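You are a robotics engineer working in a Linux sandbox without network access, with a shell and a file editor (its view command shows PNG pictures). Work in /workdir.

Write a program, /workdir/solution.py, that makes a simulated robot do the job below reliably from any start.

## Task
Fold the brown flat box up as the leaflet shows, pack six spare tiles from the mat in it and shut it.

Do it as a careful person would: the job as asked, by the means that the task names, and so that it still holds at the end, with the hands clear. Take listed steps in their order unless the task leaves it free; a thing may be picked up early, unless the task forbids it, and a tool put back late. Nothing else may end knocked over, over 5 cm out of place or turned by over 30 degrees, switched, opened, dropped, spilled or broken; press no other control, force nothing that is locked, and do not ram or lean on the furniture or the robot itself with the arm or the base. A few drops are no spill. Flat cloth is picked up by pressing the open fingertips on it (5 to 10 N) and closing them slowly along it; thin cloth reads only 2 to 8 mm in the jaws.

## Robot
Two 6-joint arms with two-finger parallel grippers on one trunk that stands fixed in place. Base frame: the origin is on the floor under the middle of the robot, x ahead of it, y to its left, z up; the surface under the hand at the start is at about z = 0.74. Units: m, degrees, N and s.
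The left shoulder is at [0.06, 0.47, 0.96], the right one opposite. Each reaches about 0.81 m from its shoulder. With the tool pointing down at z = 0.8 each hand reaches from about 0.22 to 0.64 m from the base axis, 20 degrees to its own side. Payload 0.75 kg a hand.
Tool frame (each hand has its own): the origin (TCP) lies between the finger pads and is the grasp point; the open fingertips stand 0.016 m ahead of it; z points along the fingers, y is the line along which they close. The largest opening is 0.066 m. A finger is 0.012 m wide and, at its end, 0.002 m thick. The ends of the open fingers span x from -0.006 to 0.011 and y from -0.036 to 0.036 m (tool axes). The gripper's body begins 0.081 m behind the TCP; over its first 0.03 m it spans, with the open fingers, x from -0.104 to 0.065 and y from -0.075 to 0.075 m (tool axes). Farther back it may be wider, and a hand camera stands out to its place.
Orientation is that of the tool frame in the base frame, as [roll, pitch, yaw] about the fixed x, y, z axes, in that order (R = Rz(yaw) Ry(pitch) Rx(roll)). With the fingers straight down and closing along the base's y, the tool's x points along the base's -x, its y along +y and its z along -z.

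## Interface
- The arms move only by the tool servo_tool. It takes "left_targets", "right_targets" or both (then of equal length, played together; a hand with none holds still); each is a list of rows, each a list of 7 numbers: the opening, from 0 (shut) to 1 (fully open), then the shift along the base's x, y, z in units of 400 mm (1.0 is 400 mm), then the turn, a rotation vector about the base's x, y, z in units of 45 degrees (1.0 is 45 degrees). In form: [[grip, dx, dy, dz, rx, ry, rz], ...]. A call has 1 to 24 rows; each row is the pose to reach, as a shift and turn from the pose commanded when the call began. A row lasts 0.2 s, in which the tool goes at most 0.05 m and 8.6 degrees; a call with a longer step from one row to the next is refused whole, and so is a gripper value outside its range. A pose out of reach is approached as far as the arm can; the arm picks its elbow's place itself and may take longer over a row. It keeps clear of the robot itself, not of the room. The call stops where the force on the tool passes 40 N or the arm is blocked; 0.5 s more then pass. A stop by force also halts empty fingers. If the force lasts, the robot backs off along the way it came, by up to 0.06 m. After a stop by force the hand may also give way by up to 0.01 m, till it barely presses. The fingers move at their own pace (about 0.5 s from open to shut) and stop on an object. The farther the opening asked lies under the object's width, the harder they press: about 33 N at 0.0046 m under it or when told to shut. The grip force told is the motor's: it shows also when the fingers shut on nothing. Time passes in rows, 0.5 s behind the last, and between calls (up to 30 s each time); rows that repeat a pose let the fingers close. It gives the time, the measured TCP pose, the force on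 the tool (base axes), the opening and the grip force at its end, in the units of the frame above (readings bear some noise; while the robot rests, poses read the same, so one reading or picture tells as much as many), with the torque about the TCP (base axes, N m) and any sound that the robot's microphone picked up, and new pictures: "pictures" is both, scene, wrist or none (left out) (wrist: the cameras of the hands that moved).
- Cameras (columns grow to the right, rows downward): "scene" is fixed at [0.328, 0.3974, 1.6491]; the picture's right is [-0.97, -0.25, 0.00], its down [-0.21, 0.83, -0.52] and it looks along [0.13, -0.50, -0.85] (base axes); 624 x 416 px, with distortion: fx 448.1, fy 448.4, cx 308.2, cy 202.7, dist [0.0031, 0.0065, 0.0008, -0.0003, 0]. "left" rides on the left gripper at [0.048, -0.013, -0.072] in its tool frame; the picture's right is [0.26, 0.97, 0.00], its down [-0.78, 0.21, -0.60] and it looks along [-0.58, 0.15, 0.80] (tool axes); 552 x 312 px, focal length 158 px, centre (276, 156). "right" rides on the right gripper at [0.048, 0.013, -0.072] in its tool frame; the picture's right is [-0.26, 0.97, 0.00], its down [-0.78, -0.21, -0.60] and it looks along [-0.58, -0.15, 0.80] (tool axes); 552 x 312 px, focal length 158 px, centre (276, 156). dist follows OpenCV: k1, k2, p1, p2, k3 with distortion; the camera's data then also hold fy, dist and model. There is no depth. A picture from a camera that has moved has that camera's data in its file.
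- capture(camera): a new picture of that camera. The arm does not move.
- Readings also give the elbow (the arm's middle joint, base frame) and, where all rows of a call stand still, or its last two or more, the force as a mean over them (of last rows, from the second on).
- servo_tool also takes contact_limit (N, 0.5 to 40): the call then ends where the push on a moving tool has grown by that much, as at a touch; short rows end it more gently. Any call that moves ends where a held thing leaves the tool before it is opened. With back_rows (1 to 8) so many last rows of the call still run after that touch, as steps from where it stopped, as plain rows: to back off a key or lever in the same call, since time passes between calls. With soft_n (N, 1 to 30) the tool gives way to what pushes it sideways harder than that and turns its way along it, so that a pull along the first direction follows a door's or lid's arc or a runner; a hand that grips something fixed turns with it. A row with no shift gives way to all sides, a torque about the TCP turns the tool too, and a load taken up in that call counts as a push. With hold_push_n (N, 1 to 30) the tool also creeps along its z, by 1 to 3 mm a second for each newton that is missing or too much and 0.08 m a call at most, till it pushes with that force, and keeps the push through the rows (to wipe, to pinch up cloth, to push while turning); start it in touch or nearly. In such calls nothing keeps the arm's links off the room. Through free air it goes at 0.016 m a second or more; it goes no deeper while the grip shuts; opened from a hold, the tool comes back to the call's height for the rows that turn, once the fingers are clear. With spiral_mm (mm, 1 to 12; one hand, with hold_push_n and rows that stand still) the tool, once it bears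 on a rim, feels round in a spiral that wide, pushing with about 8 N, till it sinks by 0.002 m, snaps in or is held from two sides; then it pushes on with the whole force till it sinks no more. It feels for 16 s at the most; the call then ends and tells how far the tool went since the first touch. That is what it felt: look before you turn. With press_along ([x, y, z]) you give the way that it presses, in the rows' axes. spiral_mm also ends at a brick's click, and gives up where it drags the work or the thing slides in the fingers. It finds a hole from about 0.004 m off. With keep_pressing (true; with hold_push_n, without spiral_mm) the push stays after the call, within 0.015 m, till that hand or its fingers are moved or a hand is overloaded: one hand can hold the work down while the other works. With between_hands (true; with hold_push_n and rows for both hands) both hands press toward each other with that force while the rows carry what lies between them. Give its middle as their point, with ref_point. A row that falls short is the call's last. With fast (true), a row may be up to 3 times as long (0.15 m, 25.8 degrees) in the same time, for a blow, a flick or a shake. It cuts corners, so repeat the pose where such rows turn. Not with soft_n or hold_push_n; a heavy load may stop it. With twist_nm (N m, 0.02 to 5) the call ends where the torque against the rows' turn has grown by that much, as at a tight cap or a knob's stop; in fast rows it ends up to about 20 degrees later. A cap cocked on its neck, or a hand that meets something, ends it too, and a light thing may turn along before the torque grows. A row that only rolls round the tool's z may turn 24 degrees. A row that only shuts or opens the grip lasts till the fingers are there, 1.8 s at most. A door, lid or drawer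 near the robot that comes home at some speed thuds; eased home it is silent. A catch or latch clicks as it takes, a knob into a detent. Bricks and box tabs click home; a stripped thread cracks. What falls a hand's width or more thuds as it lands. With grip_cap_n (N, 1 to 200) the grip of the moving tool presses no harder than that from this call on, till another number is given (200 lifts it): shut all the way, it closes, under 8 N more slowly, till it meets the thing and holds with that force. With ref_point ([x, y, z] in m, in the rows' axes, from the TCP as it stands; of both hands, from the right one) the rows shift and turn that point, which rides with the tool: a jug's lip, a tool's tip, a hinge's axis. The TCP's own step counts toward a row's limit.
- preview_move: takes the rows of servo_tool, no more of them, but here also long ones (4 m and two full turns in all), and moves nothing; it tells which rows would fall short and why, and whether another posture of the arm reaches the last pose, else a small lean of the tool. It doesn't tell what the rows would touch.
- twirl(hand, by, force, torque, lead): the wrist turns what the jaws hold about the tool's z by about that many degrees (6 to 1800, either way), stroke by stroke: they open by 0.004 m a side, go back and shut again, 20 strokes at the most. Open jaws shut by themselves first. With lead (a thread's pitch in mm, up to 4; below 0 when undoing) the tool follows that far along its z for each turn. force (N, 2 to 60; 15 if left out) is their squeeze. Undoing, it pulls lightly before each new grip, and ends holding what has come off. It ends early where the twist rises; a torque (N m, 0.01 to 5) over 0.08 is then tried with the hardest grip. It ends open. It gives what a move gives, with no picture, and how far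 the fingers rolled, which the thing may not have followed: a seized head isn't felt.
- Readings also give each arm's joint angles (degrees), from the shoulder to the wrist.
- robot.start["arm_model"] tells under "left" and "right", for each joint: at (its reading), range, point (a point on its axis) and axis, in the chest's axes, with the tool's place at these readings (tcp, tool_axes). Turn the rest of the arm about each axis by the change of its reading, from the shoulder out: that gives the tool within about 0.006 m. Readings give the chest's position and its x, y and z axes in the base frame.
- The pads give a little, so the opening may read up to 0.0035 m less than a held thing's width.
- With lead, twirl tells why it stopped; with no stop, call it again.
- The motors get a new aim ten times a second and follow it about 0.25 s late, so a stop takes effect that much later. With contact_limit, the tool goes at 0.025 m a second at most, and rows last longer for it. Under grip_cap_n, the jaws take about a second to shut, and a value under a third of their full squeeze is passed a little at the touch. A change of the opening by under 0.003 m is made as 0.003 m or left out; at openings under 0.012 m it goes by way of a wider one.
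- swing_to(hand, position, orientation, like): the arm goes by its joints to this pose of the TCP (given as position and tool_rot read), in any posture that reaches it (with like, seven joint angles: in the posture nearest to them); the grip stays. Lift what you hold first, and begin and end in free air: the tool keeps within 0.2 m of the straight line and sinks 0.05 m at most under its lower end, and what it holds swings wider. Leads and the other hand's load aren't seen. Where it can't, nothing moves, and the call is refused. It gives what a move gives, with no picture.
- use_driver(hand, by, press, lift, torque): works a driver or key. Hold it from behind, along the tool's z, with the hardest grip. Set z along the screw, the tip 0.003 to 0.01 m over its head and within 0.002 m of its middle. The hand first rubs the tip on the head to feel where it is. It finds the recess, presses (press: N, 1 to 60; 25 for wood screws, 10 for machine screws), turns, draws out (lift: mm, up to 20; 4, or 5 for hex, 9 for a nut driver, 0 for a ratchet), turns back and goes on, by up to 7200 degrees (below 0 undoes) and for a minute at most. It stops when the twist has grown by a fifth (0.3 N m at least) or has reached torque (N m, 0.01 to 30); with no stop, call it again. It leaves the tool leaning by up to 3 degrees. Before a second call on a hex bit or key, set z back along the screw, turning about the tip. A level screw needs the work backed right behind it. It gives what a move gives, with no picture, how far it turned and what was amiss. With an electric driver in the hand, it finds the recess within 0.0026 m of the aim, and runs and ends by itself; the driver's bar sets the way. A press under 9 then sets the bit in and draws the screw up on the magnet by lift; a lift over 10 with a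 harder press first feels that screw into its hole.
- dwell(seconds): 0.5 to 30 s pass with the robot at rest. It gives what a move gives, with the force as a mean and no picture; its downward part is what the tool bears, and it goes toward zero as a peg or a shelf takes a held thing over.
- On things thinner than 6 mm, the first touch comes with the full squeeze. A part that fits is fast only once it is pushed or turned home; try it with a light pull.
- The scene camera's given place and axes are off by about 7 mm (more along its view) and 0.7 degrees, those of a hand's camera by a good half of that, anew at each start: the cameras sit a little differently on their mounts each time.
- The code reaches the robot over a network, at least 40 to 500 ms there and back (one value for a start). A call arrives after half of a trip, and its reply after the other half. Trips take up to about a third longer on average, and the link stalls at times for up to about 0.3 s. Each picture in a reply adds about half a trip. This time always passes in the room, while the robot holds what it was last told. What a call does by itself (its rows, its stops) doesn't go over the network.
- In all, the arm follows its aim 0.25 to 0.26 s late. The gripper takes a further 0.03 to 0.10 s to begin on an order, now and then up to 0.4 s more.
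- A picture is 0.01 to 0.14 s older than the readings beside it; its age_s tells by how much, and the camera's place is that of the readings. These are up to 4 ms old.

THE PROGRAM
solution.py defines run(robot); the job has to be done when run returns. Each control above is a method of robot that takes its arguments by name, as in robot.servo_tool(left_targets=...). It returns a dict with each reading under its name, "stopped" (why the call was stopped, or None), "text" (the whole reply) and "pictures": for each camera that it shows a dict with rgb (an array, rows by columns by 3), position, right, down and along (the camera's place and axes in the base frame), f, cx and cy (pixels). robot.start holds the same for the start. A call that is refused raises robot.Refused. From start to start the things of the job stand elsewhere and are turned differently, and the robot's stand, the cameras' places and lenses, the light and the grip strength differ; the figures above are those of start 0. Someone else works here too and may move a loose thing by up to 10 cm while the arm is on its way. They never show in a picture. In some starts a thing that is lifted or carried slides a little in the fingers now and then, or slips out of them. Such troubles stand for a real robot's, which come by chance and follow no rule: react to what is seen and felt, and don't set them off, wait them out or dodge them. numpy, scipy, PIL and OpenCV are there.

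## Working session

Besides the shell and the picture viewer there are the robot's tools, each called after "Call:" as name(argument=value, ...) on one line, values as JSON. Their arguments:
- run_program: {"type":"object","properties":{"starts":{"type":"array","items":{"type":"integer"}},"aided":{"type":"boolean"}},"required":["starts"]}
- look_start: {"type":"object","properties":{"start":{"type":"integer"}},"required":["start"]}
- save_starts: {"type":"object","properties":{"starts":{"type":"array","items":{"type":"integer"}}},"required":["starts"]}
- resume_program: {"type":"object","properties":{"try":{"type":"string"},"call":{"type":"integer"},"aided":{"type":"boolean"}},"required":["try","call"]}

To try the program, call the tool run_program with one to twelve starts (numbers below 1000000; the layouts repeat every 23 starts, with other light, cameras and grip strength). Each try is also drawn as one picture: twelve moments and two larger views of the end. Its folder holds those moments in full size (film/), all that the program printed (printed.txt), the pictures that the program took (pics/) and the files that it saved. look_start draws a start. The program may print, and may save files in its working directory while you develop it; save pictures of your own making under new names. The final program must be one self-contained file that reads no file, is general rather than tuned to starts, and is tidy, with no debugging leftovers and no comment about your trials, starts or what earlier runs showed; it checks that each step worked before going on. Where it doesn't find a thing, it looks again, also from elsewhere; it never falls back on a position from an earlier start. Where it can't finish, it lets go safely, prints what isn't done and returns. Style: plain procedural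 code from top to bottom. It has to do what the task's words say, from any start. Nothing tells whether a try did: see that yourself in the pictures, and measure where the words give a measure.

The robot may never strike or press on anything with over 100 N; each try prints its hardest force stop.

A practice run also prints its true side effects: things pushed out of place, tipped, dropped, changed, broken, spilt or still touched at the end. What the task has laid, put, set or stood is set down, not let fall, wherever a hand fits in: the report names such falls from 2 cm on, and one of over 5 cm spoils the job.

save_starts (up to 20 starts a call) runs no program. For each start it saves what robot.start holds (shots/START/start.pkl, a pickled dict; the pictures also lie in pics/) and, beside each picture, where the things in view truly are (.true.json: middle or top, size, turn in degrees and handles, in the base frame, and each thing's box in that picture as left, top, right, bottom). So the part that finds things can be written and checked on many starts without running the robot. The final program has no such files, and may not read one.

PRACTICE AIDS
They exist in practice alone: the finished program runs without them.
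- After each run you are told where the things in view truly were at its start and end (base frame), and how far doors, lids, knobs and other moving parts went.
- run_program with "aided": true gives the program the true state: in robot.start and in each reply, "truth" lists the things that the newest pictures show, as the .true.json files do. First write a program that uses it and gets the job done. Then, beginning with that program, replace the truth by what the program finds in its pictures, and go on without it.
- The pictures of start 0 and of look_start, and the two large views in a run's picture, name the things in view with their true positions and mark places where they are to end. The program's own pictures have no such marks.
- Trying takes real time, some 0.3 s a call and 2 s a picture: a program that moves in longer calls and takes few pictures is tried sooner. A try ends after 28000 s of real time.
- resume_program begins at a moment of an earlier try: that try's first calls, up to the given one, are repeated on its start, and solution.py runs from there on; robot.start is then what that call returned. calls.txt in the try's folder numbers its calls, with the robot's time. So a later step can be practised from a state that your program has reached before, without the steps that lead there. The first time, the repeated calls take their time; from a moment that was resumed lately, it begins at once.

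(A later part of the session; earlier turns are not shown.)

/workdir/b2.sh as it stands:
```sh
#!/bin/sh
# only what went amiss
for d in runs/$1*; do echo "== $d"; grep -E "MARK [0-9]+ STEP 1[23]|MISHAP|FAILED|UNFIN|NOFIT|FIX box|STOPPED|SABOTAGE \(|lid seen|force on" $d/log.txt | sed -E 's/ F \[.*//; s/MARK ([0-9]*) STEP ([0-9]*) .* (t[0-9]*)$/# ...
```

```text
truly, at the start (base frame, m): brown flat box middle [0.406, -0.203, 0.741], turned -130.0 degrees; spare tile middle [0.325, 0.159, 0.757], turned -80.0 degrees; brown flat box inside top [0.408, -0.204, 0.743], turned -130.0 degrees; spare tile middle [0.494, 0.175, 0.757], turned -87.0 degrees; spare tile middle [0.333, 0.075, 0.757], turned -90.0 degrees; spare tile middle [0.418, 0.083, 0.757], turned -77.0 degrees; spare tile middle [0.41, 0.167, 0.757], turned -82.0 degrees; spare tile middle [0.502, 0.092, 0.757], turned -89.0 degrees; mat middle [0.414, 0.125, 0.744], turned -84.0 degrees; brown flat box left front ear middle [0.41, -0.046, 0.741], turned to -0.0 degrees (shut 90.0, open 0.0); brown flat box inner wall middle [0.295, -0.11, 0.741], turned to 0.0 degrees (shut 90.0, open 0.0); brown flat box wall top middle [0.314, -0.125, 0.741], turned to -0.0 degrees (shut 90.0, open 0.0); brown flat box front wall middle [0.333, -0.141, 0.741], turned to -0.0 degrees (shut 90.0, open 0.0); brown flat box left side middle [0.486, -0.108, 0.741], turned to 0.0 degrees (shut 90.0, open 0.0); brown flat box right front ear middle [0.252, -0.234, 0.741], turned to -0.0 degrees (shut 90.0, open 0.0); brown flat box right side middle [0.327, -0.297, 0.741], turned to 0.0 degrees (shut 90.0, open 0.0)
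truly, at the end (base frame, m): brown flat box inside top [0.345, -0.177, 0.743], turned -140.0 degrees; brown flat box right lid wing middle [0.271, -0.241, 0.765], turned to 87.4 degrees (shut 90.0, open 0.0); brown flat box right side middle [0.266, -0.241, 0.763], turned to 89.4 degrees (shut 90.0, open 0.0); brown flat box back wall middle [0.392, -0.232, 0.763], turned to 89.8 degrees (shut 90.0, open 0.0); brown flat box lid middle [0.347, -0.179, 0.781], turned to 92.9 degrees (shut 90.0, open 0.0); mat middle [0.414, 0.125, 0.744], turned -84.0 degrees; brown flat box wall top middle [0.299, -0.121, 0.785], turned to 90.1 degrees (shut 90.0, open 0.0); brown flat box lid flap middle [0.303, -0.127, 0.761], turned to 87.2 degrees (shut 90.0, open 0.0); brown flat box inner wall middle [0.301, -0.124, 0.763], turned to 88.9 degrees (shut 90.0, open 0.0); brown flat box front wall middle [0.296, -0.118, 0.763], turned to 89.3 degrees (shut 90.0, open 0.0); brown flat box left side middle [0.422, -0.11, 0.763], turned to 89.4 degrees (shut 90.0, open 0.0)
truly, parts that move: brown flat box left front ear turns from 90 (shut) to 0 (open) degrees: -0 at the start, -5.1 to 156.2 on the way, 89.5 at the end; brown flat box inner wall turns from 90 (shut) to 0 (open) degrees: 0 at the start, -4.6 to 108 on the way, 88.9 at the end; brown flat box wall top turns from 90 (shut) to 0 (open) degrees: -0 at the start, -0.2 to 106.1 on the way, 90.1 at the end; brown flat box front wall turns from 90 (shut) to 0 (open) degrees: -0 at the start, -1.2 to 91.8 on the way, 89.3 at the end; brown flat box left side turns from 90 (shut) to 0 (open) degrees: 0 at the start, 0 to 138.8 on the way, 89.4 at the end; brown flat box right front ear turns from 90 (shut) to 0 (open)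 degrees: -0 at the start, -14.3 to 157.5 on the way, 89.5 at the end; brown flat box right side turns from 90 (shut) to 0 (open) degrees: 0 at the start, 0 to 141.4 on the way, 89.4 at the end; brown flat box right back ear turns from 90 (shut) to 0 (open) degrees: 0 at the start, -14.2 to 157.8 on the way, 89.5 at the end

start 107: the program ran to its end; ended at 2288 s after 1454 calls; force stops 1, the hardest at 40 N; side effects: none; picture: runs/095_start107/film.png
truly, at the start (base frame, m): brown flat box middle [0.339, -0.096, 0.741], turned -116.0 degrees; spare tile middle [0.462, 0.202, 0.757], turned 177.0 degrees; brown flat box inside top [0.34, -0.097, 0.743], turned -116.0 degrees; spare tile middle [0.371, 0.125, 0.757], turned 170.0 degrees; spare tile middle [0.469, 0.287, 0.757], turned 179.0 degrees; spare tile middle [0.454, 0.117, 0.757], turned 172.0 degrees; spare tile middle [0.386, 0.294, 0.757], turned 169.0 degrees; spare tile middle [0.378, 0.21, 0.757], turned -178.0 degrees; brown flat box left side middle [0.393, 0.015, 0.741], turned to 0.0 degrees (shut 90.0, open 0.0); brown flat box front wall middle [0.253, -0.054, 0.741], turned to -0.0 degrees (shut 90.0, open 0.0); brown flat box left front ear middle [0.305, 0.058, 0.741], turned to -0.0 degrees (shut 90.0, open 0.0); brown flat box wall top middle [0.23, -0.043, 0.741], turned to -0.0 degrees (shut 90.0, open 0.0); brown flat box left back ear middle [0.478, -0.028, 0.741], turned to 0.0 degrees (shut 90.0, open 0.0); brown flat box back wall middle [0.425, -0.138, 0.741], turned to -0.0 degrees (shut 90.0, open 0.0); brown flat box inner wall middle [0.209, -0.032, 0.741], turned to -0.0 degrees (shut 90.0, open 0.0); mat middle [0.42, 0.206, 0.744], turned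 175.0 degrees
truly, at the end (base frame, m): brown flat box inside top [0.329, -0.174, 0.743], turned -137.0 degrees; brown flat box right lid wing middle [0.259, -0.242, 0.765], turned to 87.5 degrees (shut 90.0, open 0.0); brown flat box right side middle [0.254, -0.243, 0.763], turned to 89.4 degrees (shut 90.0, open 0.0); brown flat box back wall middle [0.379, -0.227, 0.763], turned to 90.1 degrees (shut 90.0, open 0.0); mat middle [0.42, 0.206, 0.744], turned 175.0 degrees; brown flat box lid middle [0.331, -0.177, 0.781], turned to 92.6 degrees (shut 90.0, open 0.0); brown flat box wall top middle [0.279, -0.122, 0.785], turned to 90.5 degrees (shut 90.0, open 0.0); brown flat box lid flap middle [0.284, -0.127, 0.761], turned to 87.6 degrees (shut 90.0, open 0.0); brown flat box inner wall middle [0.282, -0.124, 0.763], turned to 88.6 degrees (shut 90.0, open 0.0); brown flat box front wall middle [0.277, -0.119, 0.763], turned to 89.3 degrees (shut 90.0, open 0.0); brown flat box left side middle [0.402, -0.103, 0.763], turned to 89.4 degrees (shut 90.0, open 0.0); orange work t-shirt middle [0.562, -0.719, 0.784], its own corners (two of the hem, then the upper outer ends) [[0.57, -0.812, 0.743], [0.544, -0.708, 0.742], [0.691, -0.799, 0.752], [0.503, -0.787, 0.741]], the middle of its top edge [0.594, -0.608, 0.745], 12% lying open
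truly, parts that move: brown flat box left side turns from 90 (shut) to 0 (open) degrees: 0 at the start, 0 to 137.2 on the way, 89.4 at the end; brown flat box front wall turns from 90 (shut) to 0 (open) degrees: -0 at the start, -1.1 to 93.5 on the way, 89.3 at the end; brown flat box left front ear turns from 90 (shut) to 0 (open) degrees: -0 at the start, -3.2 to 154.6 on the way, 89.5 at the end; brown flat box wall top turns from 90 (shut) to 0 (open) degrees: -0 at the start, -0.2 to 106.8 on the way, 90.5 at the end; brown flat box left back ear turns from 90 (shut) to 0 (open) degrees: 0 at the start, -3.3 to 156.6 on the way, 89.5 at the end; brown flat box back wall turns from 90 (shut) to 0 (open) degrees: -0 at the start, -0.3 to 90.6 on the way, 90.1 at the end; brown flat box inner wall turns from 90 (shut) to 0 (open) degrees: -0 at the start, -4.8 to 108.2 on the way, 88.6 at the end; brown flat box right back ear turns from 90 (shut) to 0 (open) degrees: 0 at the start, -11.8 to 158.5 on the way, 89.6 at the end

start 108: the program ran to its end; ended at 1868 s after 1227 calls; force stops 0; side effects: none; picture: runs/095_start108/film.png
truly, at the start (base frame, m): brown flat box middle [0.344, -0.164, 0.741], turned -86.0 degrees; spare tile middle [0.39, 0.254, 0.757], turned 122.0 degrees; brown flat box inside top [0.345, -0.164, 0.743], turned -86.0 degrees; spare tile middle [0.349, 0.142, 0.757], turned 112.0 degrees; spare tile middle [0.426, 0.178, 0.757], turned 117.0 degrees; spare tile middle [0.313, 0.217, 0.757], turned 110.0 degrees; spare tile middle [0.467, 0.29, 0.757], turned 109.0 degrees; spare tile middle [0.503, 0.214, 0.757], turned 119.0 degrees; brown flat box left side middle [0.335, -0.041, 0.741],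 turned to 0.0 degrees (shut 90.0, open 0.0); brown flat box left back ear middle [0.43, -0.035, 0.741], turned to 0.0 degrees (shut 90.0, open 0.0); mat middle [0.408, 0.216, 0.744], turned 115.0 degrees; brown flat box left front ear middle [0.238, -0.048, 0.741], turned to -0.0 degrees (shut 90.0, open 0.0); brown flat box back wall middle [0.439, -0.158, 0.741], turned to -0.0 degrees (shut 90.0, open 0.0); brown flat box left lid wing middle [0.525, -0.038, 0.741], turned to 0.0 degrees (shut 90.0, open 0.0); brown flat box front wall middle [0.248, -0.171, 0.741], turned to -0.0 degrees (shut 90.0, open 0.0); brown flat box wall top middle [0.223, -0.172, 0.741], turned to -0.0 degrees (shut 90.0, open 0.0)
truly, at the end (base frame, m): brown flat box inside top [0.348, -0.166, 0.743], turned -141.0 degrees; brown flat box right lid wing middle [0.273, -0.229, 0.765], turned to 87.4 degrees (shut 90.0, open 0.0); brown flat box right side middle [0.268, -0.229, 0.763], turned to 89.4 degrees (shut 90.0, open 0.0); mat middle [0.408, 0.216, 0.744], turned 115.0 degrees; brown flat box back wall middle [0.394, -0.222, 0.763], turned to 90.1 degrees (shut 90.0, open 0.0); brown flat box lid middle [0.35, -0.168, 0.781], turned to 92.7 degrees (shut 90.0, open 0.0); brown flat box wall top middle [0.301, -0.109, 0.784], turned to 90.9 degrees (shut 90.0, open 0.0); brown flat box lid flap middle [0.306, -0.115, 0.761], turned to 87.5 degrees (shut 90.0, open 0.0); brown flat box inner wall middle [0.304, -0.112, 0.763], turned to 88.1 degrees (shut 90.0, open 0.0); brown flat box front wall middle [0.299, -0.107, 0.763], turned to 89.3 degrees (shut 90.0, open 0.0); brown flat box left side middle [0.425, -0.1, 0.763], turned to 89.4 degrees (shut 90.0, open 0.0);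 orange work t-shirt middle [0.512, -0.719, 0.784], its own corners (two of the hem, then the upper outer ends) [[0.52, -0.812, 0.743], [0.494, -0.708, 0.742], [0.641, -0.799, 0.752], [0.453, -0.787, 0.741]], the middle of its top edge [0.544, -0.608, 0.745], 12% lying open
truly, parts that move: brown flat box left side turns from 90 (shut) to 0 (open) degrees: 0 at the start, 0 to 139.3 on the way, 89.4 at the end; brown flat box left back ear turns from 90 (shut) to 0 (open) degrees: 0 at the start, -6.3 to 157.2 on the way, 89.8 at the end; brown flat box left front ear turns from 90 (shut) to 0 (open) degrees: -0 at the start, -6.2 to 155 on the way, 89.5 at the end; brown flat box back wall turns from 90 (shut) to 0 (open) degrees: -0 at the start, -1.4 to 90.6 on the way, 90.1 at the end; brown flat box left lid wing turns from 90 (shut) to 0 (open) degrees: 0 at the start, 0 to 113.6 on the way, 87.4 at the end; brown flat box front wall turns from 90 (shut) to 0 (open) degrees: -0 at the start, -2.4 to 92.3 on the way, 89.3 at the end; brown flat box wall top turns from 90 (shut) to 0 (open) degrees: -0 at the start, -0.1 to 106.2 on the way, 90.9 at the end; brown flat box right side turns from 90 (shut) to 0 (open) degrees: 0 at the start, 0 to 139.8 on the way, 89.4 at the end

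start 110: the program ran to its end; ended at 1791 s after 1200 calls; force stops 0; side effects: none; picture: runs/095_start110/film.png
truly, at the start (base frame, m): brown flat box middle [0.379, -0.144, 0.741], turned -96.0 degrees; spare tile middle [0.334, 0.159, 0.757], turned 7.0 degrees; brown flat box inside top [0.381, -0.144, 0.743], turned -96.0 degrees; spare tile middle [0.409, 0.333, 0.757], turned -2.0 degrees; spare tile middle [0.414, 0.248, 0.757], turned 10.0 degrees; spare tile middle [0.418, 0.163, 0.757], turned -3.0 degrees; spare tile middle [0.33, 0.244, 0.757], turned 5.0 degrees; spare tile middle [0.325, 0.329, 0.757], turned 0.0 degrees; brown flat box left side middle [0.391, -0.021, 0.741], turned to 0.0 degrees (shut 90.0, open 0.0); mat middle [0.372, 0.246, 0.744], turned 3.0 degrees; brown flat box left front ear middle [0.293, -0.012, 0.741], turned to -0.0 degrees (shut 90.0, open 0.0); brown flat box front wall middle [0.284, -0.134, 0.741], turned to -0.0 degrees (shut 90.0, open 0.0); brown flat box wall top middle [0.259, -0.132, 0.741], turned to -0.0 degrees (shut 90.0, open 0.0); brown flat box inner wall middle [0.235, -0.13, 0.741], turned to 0.0 degrees (shut 90.0, open 0.0); brown flat box left back ear middle [0.485, -0.03, 0.741], turned to 0.0 degrees (shut 90.0, open 0.0); brown flat box back wall middle [0.474, -0.153, 0.741], turned to -0.0 degrees (shut 90.0, open 0.0)
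truly, at the end (base frame, m): brown flat box inside top [0.345, -0.168, 0.743], turned -141.0 degrees; brown flat box right lid wing middle [0.271, -0.232, 0.765], turned to 87.5 degrees (shut 90.0, open 0.0); brown flat box right side middle [0.266, -0.231, 0.763], turned to 89.5 degrees (shut 90.0, open 0.0); mat middle [0.372, 0.246, 0.744], turned 3.0 degrees; brown flat box back wall middle [0.391, -0.224, 0.763], turned to 89.0 degrees (shut 90.0, open 0.0); brown flat box lid middle [0.348, -0.171, 0.781], turned to 93.8 degrees (shut 90.0, open 0.0); brown flat box wall top middle [0.299, -0.112, 0.784], turned to 93.1 degrees (shut 90.0, open 0.0); brown flat box lid flap middle [0.304, -0.118, 0.761], turned to 86.2 degrees (shut 90.0, open 0.0); brown flat box inner wall middle [0.302, -0.115, 0.763], turned to 86.0 degrees (shut 90.0, open 0.0); brown flat box front wall middle [0.297, -0.109, 0.763], turned to 89.3 degrees (shut 90.0, open 0.0); brown flat box left side middle [0.423, -0.102, 0.763], turned to 89.5 degrees (shut 90.0, open 0.0); orange work t-shirt middle [0.562, -0.719, 0.784], its own corners (two of the hem, then the upper outer ends) [[0.57, -0.812, 0.743], [0.544, -0.708, 0.742], [0.691, -0.799, 0.752], [0.503, -0.787, 0.741]], the middle of its top edge [0.594, -0.608, 0.745], 12% lying open
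truly, parts that move: brown flat box left side turns from 90 (shut) to 0 (open) degrees: 0 at the start, 0 to 138.8 on the way, 89.5 at the end; brown flat box left front ear turns from 90 (shut) to 0 (open) degrees: -0 at the start, -9 to 152.8 on the way, 89.5 at the end; brown flat box front wall turns from 90 (shut) to 0 (open) degrees: -0 at the start, -2.6 to 91.5 on the way, 89.3 at the end; brown flat box wall top turns from 90 (shut) to 0 (open) degrees: -0 at the start, -0.2 to 111 on the way, 93.1 at the end; brown flat box inner wall turns from 90 (shut) to 0 (open) degrees: 0 at the start, -4.5 to 107.9 on the way, 86 at the end; brown flat box left back ear turns from 90 (shut) to 0 (open) degrees: 0 at the start, -9 to 156.3 on the way, 89.5 at the end; brown flat box back wall turns from 90 (shut) to 0 (open) degrees: -0 at the start, -0.3 to 90.6 on the way, 89 at the end; brown flat box right side turns from 90 (shut) to 0 (open) degrees: 0 at the start, 0 to 142.6 on the way, 89.5 at the end

start 112: the program ran to its end; ended at 1988 s after 1129 calls; force stops 0; side effects: none; picture: runs/095_start112/film.png
truly, at the start (base frame, m): brown flat box middle [0.332, -0.088, 0.741], turned 176.0 degrees; spare tile middle [0.38, 0.284, 0.757], turned 119.0 degrees; brown flat box inside top [0.331, -0.09, 0.743], turned 176.0 degrees; spare tile middle [0.333, 0.174, 0.757], turned 109.0 degrees; spare tile middle [0.459, 0.316, 0.757], turned 106.0 degrees; spare tile middle [0.412, 0.206, 0.757], turned 114.0 degrees; spare tile middle [0.302, 0.252, 0.757], turned 107.0 degrees; spare tile middle [0.491, 0.238, 0.757], turned 116.0 degrees; brown flat box front wall middle [0.338, 0.007, 0.741], turned to -0.0 degrees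 (shut 90.0, open 0.0); brown flat box wall top middle [0.339, 0.032, 0.741], turned to -0.0 degrees (shut 90.0, open 0.0); brown flat box inner wall middle [0.341, 0.057, 0.741], turned to 0.0 degrees (shut 90.0, open 0.0); brown flat box left side middle [0.454, -0.096, 0.741], turned to 0.0 degrees (shut 90.0, open 0.0); brown flat box left front ear middle [0.461, 0.002, 0.741], turned to -0.0 degrees (shut 90.0, open 0.0); brown flat box back wall middle [0.325, -0.184, 0.741], turned to -0.0 degrees (shut 90.0, open 0.0); brown flat box right side middle [0.209, -0.08, 0.741], turned to 0.0 degrees (shut 90.0, open 0.0); brown flat box left back ear middle [0.448, -0.191, 0.741], turned to 0.0 degrees (shut 90.0, open 0.0)
truly, at the end (base frame, m): brown flat box inside top [0.335, -0.167, 0.743], turned -141.0 degrees; brown flat box right lid wing middle [0.26, -0.231, 0.765], turned to 87.5 degrees (shut 90.0, open 0.0); brown flat box right side middle [0.255, -0.23, 0.763], turned to 89.4 degrees (shut 90.0, open 0.0); mat middle [0.396, 0.245, 0.744], turned 112.0 degrees; brown flat box back wall middle [0.381, -0.223, 0.763], turned to 89.5 degrees (shut 90.0, open 0.0); brown flat box lid middle [0.337, -0.17, 0.781], turned to 93.2 degrees (shut 90.0, open 0.0); brown flat box wall top middle [0.289, -0.111, 0.784], turned to 92.9 degrees (shut 90.0, open 0.0); brown flat box lid flap middle [0.294, -0.117, 0.761], turned to 86.8 degrees (shut 90.0, open 0.0); brown flat box inner wall middle [0.291, -0.114, 0.763], turned to 86.2 degrees (shut 90.0, open 0.0); brown flat box front wall middle [0.287, -0.108, 0.763], turned to 89.3 degrees (shut 90.0, open 0.0); orange work t-shirt middle [0.511, -0.667, 0.783], its own corners (two of the hem, then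 the upper outer ends) [[0.52, -0.762, 0.743], [0.494, -0.658, 0.742], [0.643, -0.747, 0.752], [0.453, -0.737, 0.741]], the middle of its top edge [0.544, -0.558, 0.745], 12% lying open; brown flat box left side middle [0.412, -0.102, 0.763], turned to 89.9 degrees (shut 90.0, open 0.0)
truly, parts that move: brown flat box front wall turns from 90 (shut) to 0 (open) degrees: -0 at the start, -0.6 to 91.3 on the way, 89.3 at the end; brown flat box wall top turns from 90 (shut) to 0 (open) degrees: -0 at the start, -0.2 to 107.5 on the way, 92.9 at the end; brown flat box inner wall turns from 90 (shut) to 0 (open) degrees: 0 at the start, -3.5 to 107.9 on the way, 86.2 at the end; brown flat box left side turns from 90 (shut) to 0 (open) degrees: 0 at the start, 0 to 138.9 on the way, 89.9 at the end; brown flat box left front ear turns from 90 (shut) to 0 (open) degrees: -0 at the start, -8.7 to 157.6 on the way, 89.5 at the end; brown flat box back wall turns from 90 (shut) to 0 (open) degrees: -0 at the start, -0.2 to 90.6 on the way, 89.5 at the end; brown flat box right side turns from 90 (shut) to 0 (open) degrees: 0 at the start, 0 to 139.8 on the way, 89.4 at the end; brown flat box left back ear turns from 90 (shut) to 0 (open) degrees: 0 at the start, -8.7 to 155.9 on the way, 89.5 at the end

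start 113: the program ran to its end; ended at 1714 s after 1112 calls; force stops 0; side effects: none; picture: runs/095_start113/film.png
truly, at the start (base frame, m): brown flat box middle [0.443, -0.14, 0.741], turned 166.0 degrees; spare tile middle [0.372, 0.229, 0.757], turned 79.0 degrees; brown flat box inside top [0.443, -0.142, 0.743], turned 166.0 degrees; spare tile middle [0.541, 0.212, 0.757], turned 78.0 degrees; spare tile middle [0.363, 0.146, 0.757], turned 81.0 degrees; spare tile middle [0.448, 0.137, 0.757], turned 86.0 degrees; spare tile middle [0.532, 0.128, 0.757], turned 88.0 degrees; spare tile middle [0.456, 0.22, 0.757], turned 91.0 degrees; brown flat box right front ear middle [0.347, -0.015, 0.741], turned to -0.0 degrees (shut 90.0, open 0.0); brown flat box right side middle [0.323, -0.11, 0.741], turned to 0.0 degrees (shut 90.0, open 0.0); brown flat box front wall middle [0.466, -0.047, 0.741], turned to -0.0 degrees (shut 90.0, open 0.0); brown flat box wall top middle [0.472, -0.023, 0.741], turned to -0.0 degrees (shut 90.0, open 0.0); brown flat box right back ear middle [0.301, -0.202, 0.741], turned to 0.0 degrees (shut 90.0, open 0.0); brown flat box inner wall middle [0.478, 0.001, 0.741], turned to 0.0 degrees (shut 90.0, open 0.0); brown flat box back wall middle [0.42, -0.233, 0.741], turned to -0.0 degrees (shut 90.0, open 0.0); mat middle [0.452, 0.179, 0.744], turned 84.0 degrees
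truly, at the end (base frame, m): brown flat box inside top [0.341, -0.17, 0.743], turned -140.0 degrees; brown flat box right lid wing middle [0.267, -0.233, 0.765], turned to 87.5 degrees (shut 90.0, open 0.0); brown flat box right side middle [0.262, -0.233, 0.763], turned to 89.4 degrees (shut 90.0, open 0.0); brown flat box back wall middle [0.388, -0.225, 0.763], turned to 90.1 degrees (shut 90.0, open 0.0); mat middle [0.452, 0.179, 0.744], turned 84.0 degrees; brown flat box lid middle [0.343, -0.172, 0.781], turned to 92.7 degrees (shut 90.0, open 0.0); brown flat box wall top middle [0.295, -0.114, 0.784], turned to 91.6 degrees (shut 90.0, open 0.0); brown flat box lid flap middle [0.3, -0.119, 0.761], turned to 87.5 degrees (shut 90.0, open 0.0); brown flat box inner wall middle [0.297, -0.117, 0.763], turned to 87.5 degrees (shut 90.0, open 0.0); brown flat box front wall middle [0.293, -0.111, 0.763], turned to 89.3 degrees (shut 90.0, open 0.0); brown flat box left side middle [0.419, -0.104, 0.763], turned to 89.4 degrees (shut 90.0, open 0.0); orange work t-shirt middle [0.562, -0.719, 0.784], its own corners (two of the hem, then the upper outer ends) [[0.57, -0.812, 0.743], [0.544, -0.708, 0.742], [0.691, -0.799, 0.752], [0.503, -0.787, 0.741]], the middle of its top edge [0.594, -0.608, 0.745], 12% lying open
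truly, parts that move: brown flat box right front ear turns from 90 (shut) to 0 (open) degrees: -0 at the start, -14.2 to 158.6 on the way, 89.5 at the end; brown flat box right side turns from 90 (shut) to 0 (open) degrees: 0 at the start, 0 to 141.3 on the way, 89.4 at the end; brown flat box front wall turns from 90 (shut) to 0 (open) degrees: -0 at the start, -1.3 to 92.1 on the way, 89.3 at the end; brown flat box wall top turns from 90 (shut) to 0 (open) degrees: -0 at the start, -0.2 to 109.7 on the way, 91.6 at the end; brown flat box right back ear turns from 90 (shut) to 0 (open) degrees: 0 at the start, -14.2 to 157.3 on the way, 89.6 at the end; brown flat box inner wall turns from 90 (shut) to 0 (open) degrees: 0 at the start, -4.8 to 107.4 on the way, 87.5 at the end; brown flat box back wall turns from 90 (shut) to 0 (open) degrees: -0 at the start, -0.7 to 90.6 on the way, 90.1 at the end; brown flat box lid turns from 90 (shut) to 0 (open) degrees: 0 at the start, 0 to 92.7 on the way, 92.7 at the end

start 95: the program ran to its end; ended at 2251 s after 1445 calls; force stops 2, the hardest at 46 N; side effects: none; picture: runs/095_start95/film.png
truly, at the start (base frame, m): brown flat box middle [0.39, -0.268, 0.741], turned -178.0 degrees; spare tile middle [0.467, 0.156, 0.757], turned -43.0 degrees; brown flat box inside top [0.39, -0.27, 0.743], turned -178.0 degrees; spare tile middle [0.296, 0.074, 0.757], turned -34.0 degrees; spare tile middle [0.415, 0.089, 0.757], turned -31.0 degrees; spare tile middle [0.362, 0.023, 0.757], turned -44.0 degrees; spare tile middle [0.349, 0.141, 0.757], turned -36.0 degrees; spare tile middle [0.401, 0.208, 0.757], turned -41.0 degrees; mat middle [0.382, 0.115, 0.744], turned -38.0 degrees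; brown flat box right front ear middle [0.263, -0.176, 0.741], turned to -0.0 degrees (shut 90.0, open 0.0); brown flat box wall top middle [0.385, -0.148, 0.741], turned to -0.0 degrees (shut 90.0, open 0.0); brown flat box front wall middle [0.386, -0.173, 0.741], turned to -0.0 degrees (shut 90.0, open 0.0); brown flat box inner wall middle [0.384, -0.124, 0.741], turned to 0.0 degrees (shut 90.0, open 0.0); brown flat box right side middle [0.267, -0.274, 0.741], turned to 0.0 degrees (shut 90.0, open 0.0); brown flat box left front ear middle [0.508, -0.165, 0.741], turned to -0.0 degrees (shut 90.0, open 0.0); brown flat box right back ear middle [0.271, -0.369, 0.741], turned to 0.0 degrees (shut 90.0, open 0.0)
truly, at the end (base frame, m): brown flat box inside top [0.342, -0.163, 0.743], turned -134.0 degrees; brown flat box right lid wing middle [0.275, -0.234, 0.765], turned to 87.5 degrees (shut 90.0, open 0.0); brown flat box right side middle [0.27, -0.235, 0.763], turned to 89.6 degrees (shut 90.0, open 0.0); brown flat box back wall middle [0.394, -0.213, 0.763], turned to 89.8 degrees (shut 90.0, open 0.0); mat middle [0.382, 0.117, 0.744], turned -38.0 degrees; brown flat box lid middle [0.344, -0.165, 0.781], turned to 93.0 degrees (shut 90.0, open 0.0); brown flat box wall top middle [0.289, -0.113, 0.785], turned to 90.4 degrees (shut 90.0, open 0.0); brown flat box lid flap middle [0.294, -0.118, 0.761], turned to 87.0 degrees (shut 90.0, open 0.0); brown flat box inner wall middle [0.292, -0.115, 0.763], turned to 88.8 degrees (shut 90.0, open 0.0); brown flat box front wall middle [0.287, -0.11, 0.763], turned to 89.3 degrees (shut 90.0, open 0.0); brown flat box left side middle [0.411, -0.089, 0.763], turned to 89.9 degrees (shut 90.0, open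 0.0)
truly, parts that move: brown flat box right front ear turns from 90 (shut) to 0 (open) degrees: -0 at the start, -20.3 to 159.3 on the way, 89.5 at the end; brown flat box wall top turns from 90 (shut) to 0 (open) degrees: -0 at the start, -0.1 to 108.7 on the way, 90.4 at the end; brown flat box front wall turns from 90 (shut) to 0 (open) degrees: -0 at the start, -2 to 89.9 on the way, 89.3 at the end; brown flat box inner wall turns from 90 (shut) to 0 (open) degrees: 0 at the start, -4.9 to 108.3 on the way, 88.8 at the end; brown flat box right side turns from 90 (shut) to 0 (open) degrees: 0 at the start, 0 to 143.8 on the way, 89.6 at the end; brown flat box left front ear turns from 90 (shut) to 0 (open) degrees: -0 at the start, -8.1 to 154.5 on the way, 89.5 at the end; brown flat box right back ear turns from 90 (shut) to 0 (open) degrees: 0 at the start, -20.3 to 157.5 on the way, 89.7 at the end; brown flat box back wall turns from 90 (shut) to 0 (open) degrees: -0 at the start, -0.6 to 90.6 on the way, 89.8 at the end

start 100: the program ran to its end; ended at 2127 s after 1209 calls; force stops 1, the hardest at 45 N; side effects: tile box back is still touched; tile box lid is still touched; picture: runs/095_start100/film.png
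truly, at the start (base frame, m): brown flat box middle [0.433, -0.313, 0.741], turned -142.0 degrees; spare tile middle [0.366, 0.091, 0.757], turned 16.0 degrees; brown flat box inside top [0.434, -0.314, 0.743], turned -142.0 degrees; spare tile middle [0.386, 0.008, 0.757], turned 18.0 degrees; spare tile middle [0.468, 0.028, 0.757], turned 8.0 degrees; spare tile middle [0.428, 0.193, 0.757], turned 9.0 degrees; spare tile middle [0.346, 0.174, 0.757], turned 11.0 degrees; spare tile middle [0.448, 0.111, 0.757], turned 21.0 degrees; brown flat box inner wall middle [0.344, -0.199, 0.741], turned to 0.0 degrees (shut 90.0, open 0.0); brown flat box wall top middle [0.359, -0.218, 0.741], turned to -0.0 degrees (shut 90.0, open 0.0); brown flat box front wall middle [0.374, -0.237, 0.741], turned to -0.0 degrees (shut 90.0, open 0.0); brown flat box left front ear middle [0.47, -0.16, 0.741], turned to -0.0 degrees (shut 90.0, open 0.0); mat middle [0.407, 0.101, 0.744], turned 14.0 degrees; brown flat box left side middle [0.53, -0.237, 0.741], turned to 0.0 degrees (shut 90.0, open 0.0); brown flat box right front ear middle [0.276, -0.312, 0.741], turned to -0.0 degrees (shut 90.0, open 0.0); brown flat box right side middle [0.336, -0.389, 0.741], turned to 0.0 degrees (shut 90.0, open 0.0)
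truly, at the end (base frame, m): brown flat box inside top [0.322, -0.171, 0.743], turned -127.0 degrees; brown flat box wall top middle [0.263, -0.127, 0.785], turned to 77.5 degrees (shut 90.0, open 0.0); brown flat box lid flap middle [0.269, -0.132, 0.784], turned to 95.3 degrees (shut 90.0, open 0.0); brown flat box back wall middle [0.379, -0.214, 0.763], turned to 90.6 degrees (shut 90.0, open 0.0); brown flat box inner wall middle [0.266, -0.129, 0.765], turned to 101.3 degrees (shut 90.0, open 0.0); brown flat box front wall middle [0.261, -0.125, 0.763], turned to 89.5 degrees (shut 90.0, open 0.0); brown flat box lid middle [0.324, -0.173, 0.793], turned to 82.5 degrees (shut 90.0, open 0.0); brown flat box left side middle [0.381, -0.088, 0.763], turned to 88.6 degrees (shut 90.0, open 0.0); brown flat box left lid wing middle [0.39, -0.08, 0.794], turned to -4.1 degrees (shut 90.0, open 0.0); brown flat box right lid wing middle [0.262, -0.248, 0.777], turned to 88.5 degrees (shut 90.0, open 0.0); brown flat box right side middle [0.26, -0.251, 0.763], turned to 91.5 degrees (shut 90.0, open 0.0); mat middle [0.41, 0.11, 0.744], turned 16.0 degrees
truly, parts that move: brown flat box inner wall turns from 90 (shut) to 0 (open) degrees: 0 at the start, -5.6 to 109.1 on the way, 101.3 at the end; brown flat box wall top turns from 90 (shut) to 0 (open) degrees: -0 at the start, -0.1 to 108.8 on the way, 77.5 at the end; brown flat box front wall turns from 90 (shut) to 0 (open) degrees: -0 at the start, -0.7 to 92.4 on the way, 89.5 at the end; brown flat box left front ear turns from 90 (shut) to 0 (open) degrees: -0 at the start, -6.1 to 157.1 on the way, 89.5 at the end; brown flat box left side turns from 90 (shut) to 0 (open) degrees: 0 at the start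, 0 to 139.2 on the way, 88.6 at the end; brown flat box right front ear turns from 90 (shut) to 0 (open) degrees: -0 at the start, -17.5 to 158.3 on the way, 89.5 at the end; brown flat box right side turns from 90 (shut) to 0 (open) degrees: 0 at the start, 0 to 142.4 on the way, 91.5 at the end; brown flat box back wall turns from 90 (shut) to 0 (open) degrees: -0 at the start, -0.5 to 90.6 on the way, 90.6 at the end
FAILED shutting the lid a move was cut short: out of reach

start 109: the program ran to its end; ended at 3003 s after 1526 calls; force stops 1, the hardest at 40 N; side effects: spare tile was let fall 2 cm into its place; picture: runs/095_start109/film.png
truly, at the start (base frame, m): brown flat box middle [0.373, -0.13, 0.741], turned -95.0 degrees; spare tile middle [0.373, 0.157, 0.757], turned 130.0 degrees; brown flat box inside top [0.375, -0.13, 0.743], turned -95.0 degrees; spare tile middle [0.493, 0.158, 0.757], turned 137.0 degrees; spare tile middle [0.553, 0.219, 0.757], turned 139.0 degrees; spare tile middle [0.433, 0.098, 0.757], turned 132.0 degrees; spare tile middle [0.433, 0.218, 0.757], turned 142.0 degrees; spare tile middle [0.493, 0.278, 0.757], turned 129.0 degrees; mat middle [0.463, 0.188, 0.744], turned 135.0 degrees; brown flat box front wall middle [0.278, -0.122, 0.741], turned to -0.0 degrees (shut 90.0, open 0.0); brown flat box wall top middle [0.253, -0.12, 0.741], turned to -0.0 degrees (shut 90.0, open 0.0); brown flat box inner wall middle [0.228, -0.118, 0.741], turned to 0.0 degrees (shut 90.0, open 0.0); brown flat box left front ear middle [0.286, 0.0, 0.741], turned to -0.0 degrees (shut 90.0, open 0.0); brown flat box left side middle [0.383, -0.007, 0.741], turned to 0.0 degrees (shut 90.0, open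 0.0); brown flat box right front ear middle [0.265, -0.245, 0.741], turned to -0.0 degrees (shut 90.0, open 0.0); brown flat box right side middle [0.363, -0.253, 0.741], turned to 0.0 degrees (shut 90.0, open 0.0)
truly, at the end (base frame, m): brown flat box middle [0.399, -0.21, 0.741], turned -145.0 degrees; spare tile middle [0.37, -0.28, 0.752], turned -146.0 degrees; brown flat box inside top [0.4, -0.212, 0.743], turned -145.0 degrees; spare tile middle [0.484, -0.195, 0.752], turned 35.0 degrees; spare tile middle [0.448, -0.225, 0.752], turned -144.0 degrees; spare tile middle [0.322, -0.234, 0.752], turned 126.0 degrees; spare tile middle [0.348, -0.206, 0.765], turned -35.0 degrees; spare tile middle [0.381, -0.183, 0.752], turned 136.0 degrees; brown flat box right back ear middle [0.381, -0.322, 0.763], turned to 66.7 degrees (shut 90.0, open 0.0); brown flat box right side middle [0.316, -0.269, 0.763], turned to 89.1 degrees (shut 90.0, open 0.0); brown flat box right lid wing middle [0.423, -0.425, 0.756], turned to 63.6 degrees (shut 90.0, open 0.0); mat middle [0.463, 0.188, 0.744], turned 135.0 degrees; brown flat box back wall middle [0.455, -0.289, 0.742], turned to 0.1 degrees (shut 90.0, open 0.0); brown flat box lid middle [0.507, -0.363, 0.742], turned to -0.1 degrees (shut 90.0, open 0.0); brown flat box wall top middle [0.359, -0.152, 0.785], turned to 88.9 degrees (shut 90.0, open 0.0); brown flat box inner wall middle [0.361, -0.156, 0.764], turned to 90.2 degrees (shut 90.0, open 0.0)
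truly, parts that move: brown flat box front wall turns from 90 (shut) to 0 (open) degrees: -0 at the start, -1.5 to 91 on the way, 89.3 at the end; brown flat box wall top turns from 90 (shut) to 0 (open) degrees: -0 at the start, -0.2 to 112.9 on the way, 88.9 at the end; brown flat box inner wall turns from 90 (shut) to 0 (open) degrees: 0 at the start, -4.6 to 108.1 on the way, 90.2 at the end; brown flat box left front ear turns from 90 (shut) to 0 (open) degrees: -0 at the start, -10.3 to 155.5 on the way, 89.5 at the end; brown flat box left side turns from 90 (shut) to 0 (open) degrees: 0 at the start, 0 to 139.5 on the way, 89 at the end; brown flat box right front ear turns from 90 (shut) to 0 (open) degrees: -0 at the start, -13.9 to 158.3 on the way, 89.5 at the end; brown flat box right side turns from 90 (shut) to 0 (open) degrees: 0 at the start, 0 to 141.3 on the way, 89.1 at the end; brown flat box right back ear turns from 90 (shut) to 0 (open) degrees: 0 at the start, -13.8 to 157.9 on the way, 66.7 at the end
FAILED packing the tiles a move was cut short: stopped in row 3 (right hand): the held thing left the tool; the commanded pose is now the measured one
```

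```bash
cd /workdir
./b2.sh 095 60
```

```text
== runs/095_start100
#12@669|#13@922|MISHAP 1002 sabotage lid|1018 t1822 lid seen 52 36|MISHAP 1076 (right hand):  45 N|1093 t1965 lid seen 54 31|FIX box 1131 [-4.7  7.8] 6.409017697327329 (67, 0.5548127798|NOFIT 1168 (45, 0.3940313233264189)|MISHAP 1198 out of reach|MISHAP 1199 out of reach|MISHAP 1200 out of reach|MISHAP 1201 out of reach|FAILED shutting the lid out of reach|MISHAP 1202 out of reach|MISHAP 1203 out of reach|MISHAP 1204 out of reach|MISHAP 1205 out of reach|MISHAP 1206 out of reach|MISHAP 1207 out of reach|MISHAP 1208 out of reach|MISHAP 1209 out of reach|
== runs/095_start101
#12@654|#13@915|1039 t1758 lid seen 90 87|1044 t1777 lid seen 90 88|
== runs/095_start104
#12@700|MISHAP 772 (left hand): the held thing left the tool|#13@998|1130 t1778 lid seen 90 87|1138 t1799 lid seen 90 87|
== runs/095_start107
STOPPED 70|#12@604|MISHAP 1185 only 5 tiles are in the box|#13@1303|1442 t2259 lid seen 90 86|1449 t2279 lid seen 90 87|
== runs/095_start108
MISHAP 508 out of reach|MISHAP 509 out of reach|#12@821|#13@1085|1217 t1841 lid seen 91 86|1222 t1859 lid seen 91 87|
== runs/095_start109
STOPPED 642|#12@702|SABOTAGE (10, -52)|MISHAP 888 sabotage|SABOTAGE (40, 5)|MISHAP 969 sabotage|MISHAP 1256 (right hand): the held thing left the tool|NOFIT 1322 (99, 0.4018521640360281)|NOFIT 1444 (97, 0.44238279870551717)|MISHAP 1450 the left hand cannot reach the work|MISHAP 1490 (right hand): the held thing left the tool|MISHAP 1522 (right hand): the held thing left the tool|FAILED packing the tiles (right hand): the held thing left t|
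== runs/095_start110
#12@713|MISHAP 835 (left hand): the held thing left the tool|MISHAP 994 (left hand): the held thing left the tool|#13@1053|1185 t1760 lid seen 91 87|1192 t1779 lid seen 90 88|
== runs/095_start112
#12@675|#13@989|1116 t1956 lid seen 90 88|1124 t1978 lid seen 90 87|
== runs/095_start113
#12@729|#13@980|1101 t1686 lid seen 90 87|1107 t1705 lid seen 90 86|
== runs/095_start92
#12@635|#13@890|1013 t1622 lid seen 91 86|1019 t1642 lid seen 90 89|
== runs/095_start95
#12@776|#13@1041|MISHAP 1122 sabotage lid|1140 t1753 lid seen 52 33|NOFIT 1160 (20, 0.4865884816048046)|NOFIT 1161 (32, 0.4012962360097525)|MISHAP 1161 the box was lost from sight|1177 t1839 lid seen 58 28|MISHAP 1225 (right hand):  46 N|1242 t1949 lid seen 52 30|MISHAP 1305 (right hand):  42 N|1323 t2081 lid seen 51 32|1433 t2222 lid seen 90 88|1440 t2242 lid seen 89 86|
== runs/095_start98
#12@701|#13@962|1084 t1853 lid seen 90 87|1093 t1876 lid seen 90 87|
```

```bash
cd /workdir && awk '/STEP 12/,/STEP 13/' runs/095_start107/log.txt | cut -c1-240 | head -60
```

```text
MARK 604 STEP 12 packing the tiles t986
613 t1001 moved F [ 1  1 -3] gap 61.9/0 tip [100   0  72]  box[-6 -1]+0 t0
618  slot  0 seen [] true []
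ferry [ 360.   -40.  -145.9    0. ]
633 t1030 gripped F [1 0 8] gap 44.2/23 tip [-179 -287   13]  box[-6 -3]+0 t0
   tile [378.  124.   -9.9   8. ]
637 t1037 lowered F [0 0 6] gap 44.2/22 tip [ -73 -161    5]  box[-6 -3]+0 t0
650 t1058 gripped F [2 0 3] gap 44.2/22 tip [ -73 -163    6]  box[-6 -3]+0 t0
   tile [ 361.   -38.  -146.6    1.5]
654 t1067 lowered F [ 2  1 11] gap 44.2/23 tip [54 40  9]  box[-6 -3]+0 t0
660  slot  1 seen [(56, 39)] true [(61, 38, 12, 0)]
ferry [ 360.  -40. -146.    0.]
676 t1098 gripped F [ 1 -3  5] gap 44.2/22 tip [-248 -236   14]  box[-5 -2]+0 t0
   tile [462.  119.   -7.7   8. ]
681 t1106 lowered F [-1 -7  6] gap 44.2/22 tip [ -73 -162    6]  box[-5 -2]+0 t0
695 t1129 gripped F [2 2 1] gap 44.2/23 tip [ -75 -163    7]  box[-5 -2]+0 t0
   tile [ 359.   -37.  -146.8    1.5]
699 t1137 lowered F [ 0  0 10] gap 44.2/23 tip [-54  40  10]  box[-5 -2]+0 t0
704  slot  2 seen [(55, 39), (-55, 37)] true [(60, 38, 12, 0), (-47, 35, 12, 0)]
ferry [ 360.  -40. -146.    0.]
720 t1169 gripped F [1 0 6] gap 44.2/23 tip [-234 -355   11]  box[-4 -2]+0 t0
   tile [385.  210.    1.6   8. ]
725 t1178 lowered F [1 1 0] gap 44.2/23 tip [ -75 -161    5]  box[-4 -2]+0 t0
737 t1198 gripped F [0 2 4] gap 44.2/23 tip [ -75 -162    6]  box[-4 -2]+0 t0
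   tile [ 360.   -38.  -146.7    1.5]
740 t1206 lowered F [ 4  1 12] gap 44.2/22 tip [ 0 43 10]  box[-4 -2]+0 t0
745  slot  3 seen [(54, 39), (-55, 38), (2, 40)] true [(60, 38, 12, 0), (-48, 35, 12, 0), (7, 39, 12, 0)]
ferry [ 360.  -40. -146.    0.]
760 t1236 gripped F [-1  0  3] gap 44.2/22 tip [-287 -421   12]  box[-4 -2]+0 t0
   tile [391.  295.  -10.7   8. ]
766 t1246 lowered F [ 0 -2  0] gap 44.2/22 tip [ -75 -159    4]  box[-4 -2]+0 t0
780 t1268 gripped F [0 1 5] gap 44.2/22 tip [ -75 -158    7]  box[-4 -2]+0 t0
   tile [ 361.   -40.  -147.1    1.5]
784 t1276 lowered F [ 5  2 18] gap 44.2/22 tip [ 59 -18  10]  box[-4 -2]+0 t0
791  slot  4 seen [(63, -21), (55, 40), (-55, 38), (1, 40)] true [(60, 38, 12, 0), (-48, 35, 12, 0), (7, 39, 12, 0), (69, -22, 12, 0)]
ferry [ 360.  -40. -146.    0.]
807 t1313 gripped F [-2  0  1] gap 0.0/18 tip [-83  16  22]  box[-4 -2]+0 t0
   tile [ 467.6 -178.9   36.6   19. ]
813  slot  4 seen [(64, -21), (55, 40), (-55, 38), (1, 40)] true [(61, 37, 12, 0), (-47, 35, 12, 0), (7, 39, 12, 0), (69, -22, 12, 0)]
ferry [ 360.  -40. -146.    0.]
831 t1349 gripped F [0 0 2] gap 0.0/0 tip [-84  16  24]  box[-4 -2]+0 t0
   tile [ 467.6 -178.8   38.3   19. ]
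837  slot  4 seen [(63, -21), (55, 40), (-55, 38), (1, 40)] true [(61, 37, 12, 0), (-47, 34, 12, 0), (8, 39, 12, 0), (69, -22, 12, 0)]
ferry [ 360.  -40. -146.    0.]
854 t1385 gripped F [1 0 0] gap 0.0/18 tip [-83  17  24]  box[-5 -2]+0 t0
   tile [ 467.6 -180.8   36.5   19. ]
860  slot  4 seen [(63, -21), (56, 39), (-55, 38), (2, 40)] true [(61, 37, 12, 0), (-47, 34, 12, 0), (7, 39, 12, 0), (69, -22, 12, 0)]
ferry [ 360.  -40. -146.    0.]
878 t1419 gripped F [ 1 -1  5] gap 44.2/22 tip [-300 -303   14]  box[-5 -2]+0 t0
   tile [469.  205.   -3.1   8. ]
882 t1427 lowered F [-1 -2  8] gap 44.2/22 tip [ -76 -160    5]  box[-5 -2]+0 t0
891 t1445 gripped F [ 0 -1  6] gap 44.2/22 tip [ -76 -160    6]  box[-5 -2]+0 t0
   tile [ 362.   -38.  -147.1    1.5]
894 t1452 lowered F [ 2  0 13] gap 44.2/22 tip [  0 -17   9]  box[-5 -2]+0 t0
900  slot  5 seen [(3, -19), (63, -21), (56, 40), (2, 40), (-55, 37)] true [(61, 37, 12, 0), (-47, 35, 12, 0), (8, 39, 12, 0), (69, -22, 12, 0), (10, -21, 12, 0)]
ferry [ 360.  -40. -146.    0.]
918 t1488 gripped F [ 1 -1  0] gap 0.0/9 tip [-85  16  24]  box[-5 -2]+0 t0
   tile [ 469.5 -178.8   38.2   19. ]
924  slot  5 seen [(2, -19), (62, -21), (54, 40), (-56, 38), (0, 40)] true [(61, 38, 12, 0), (-47, 35, 12, 0), (8, 39, 12, 0), (69, -22, 12, 0), (10, -20, 12, 0)]
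ferry [ 360.  -40. -146.    0.]
```

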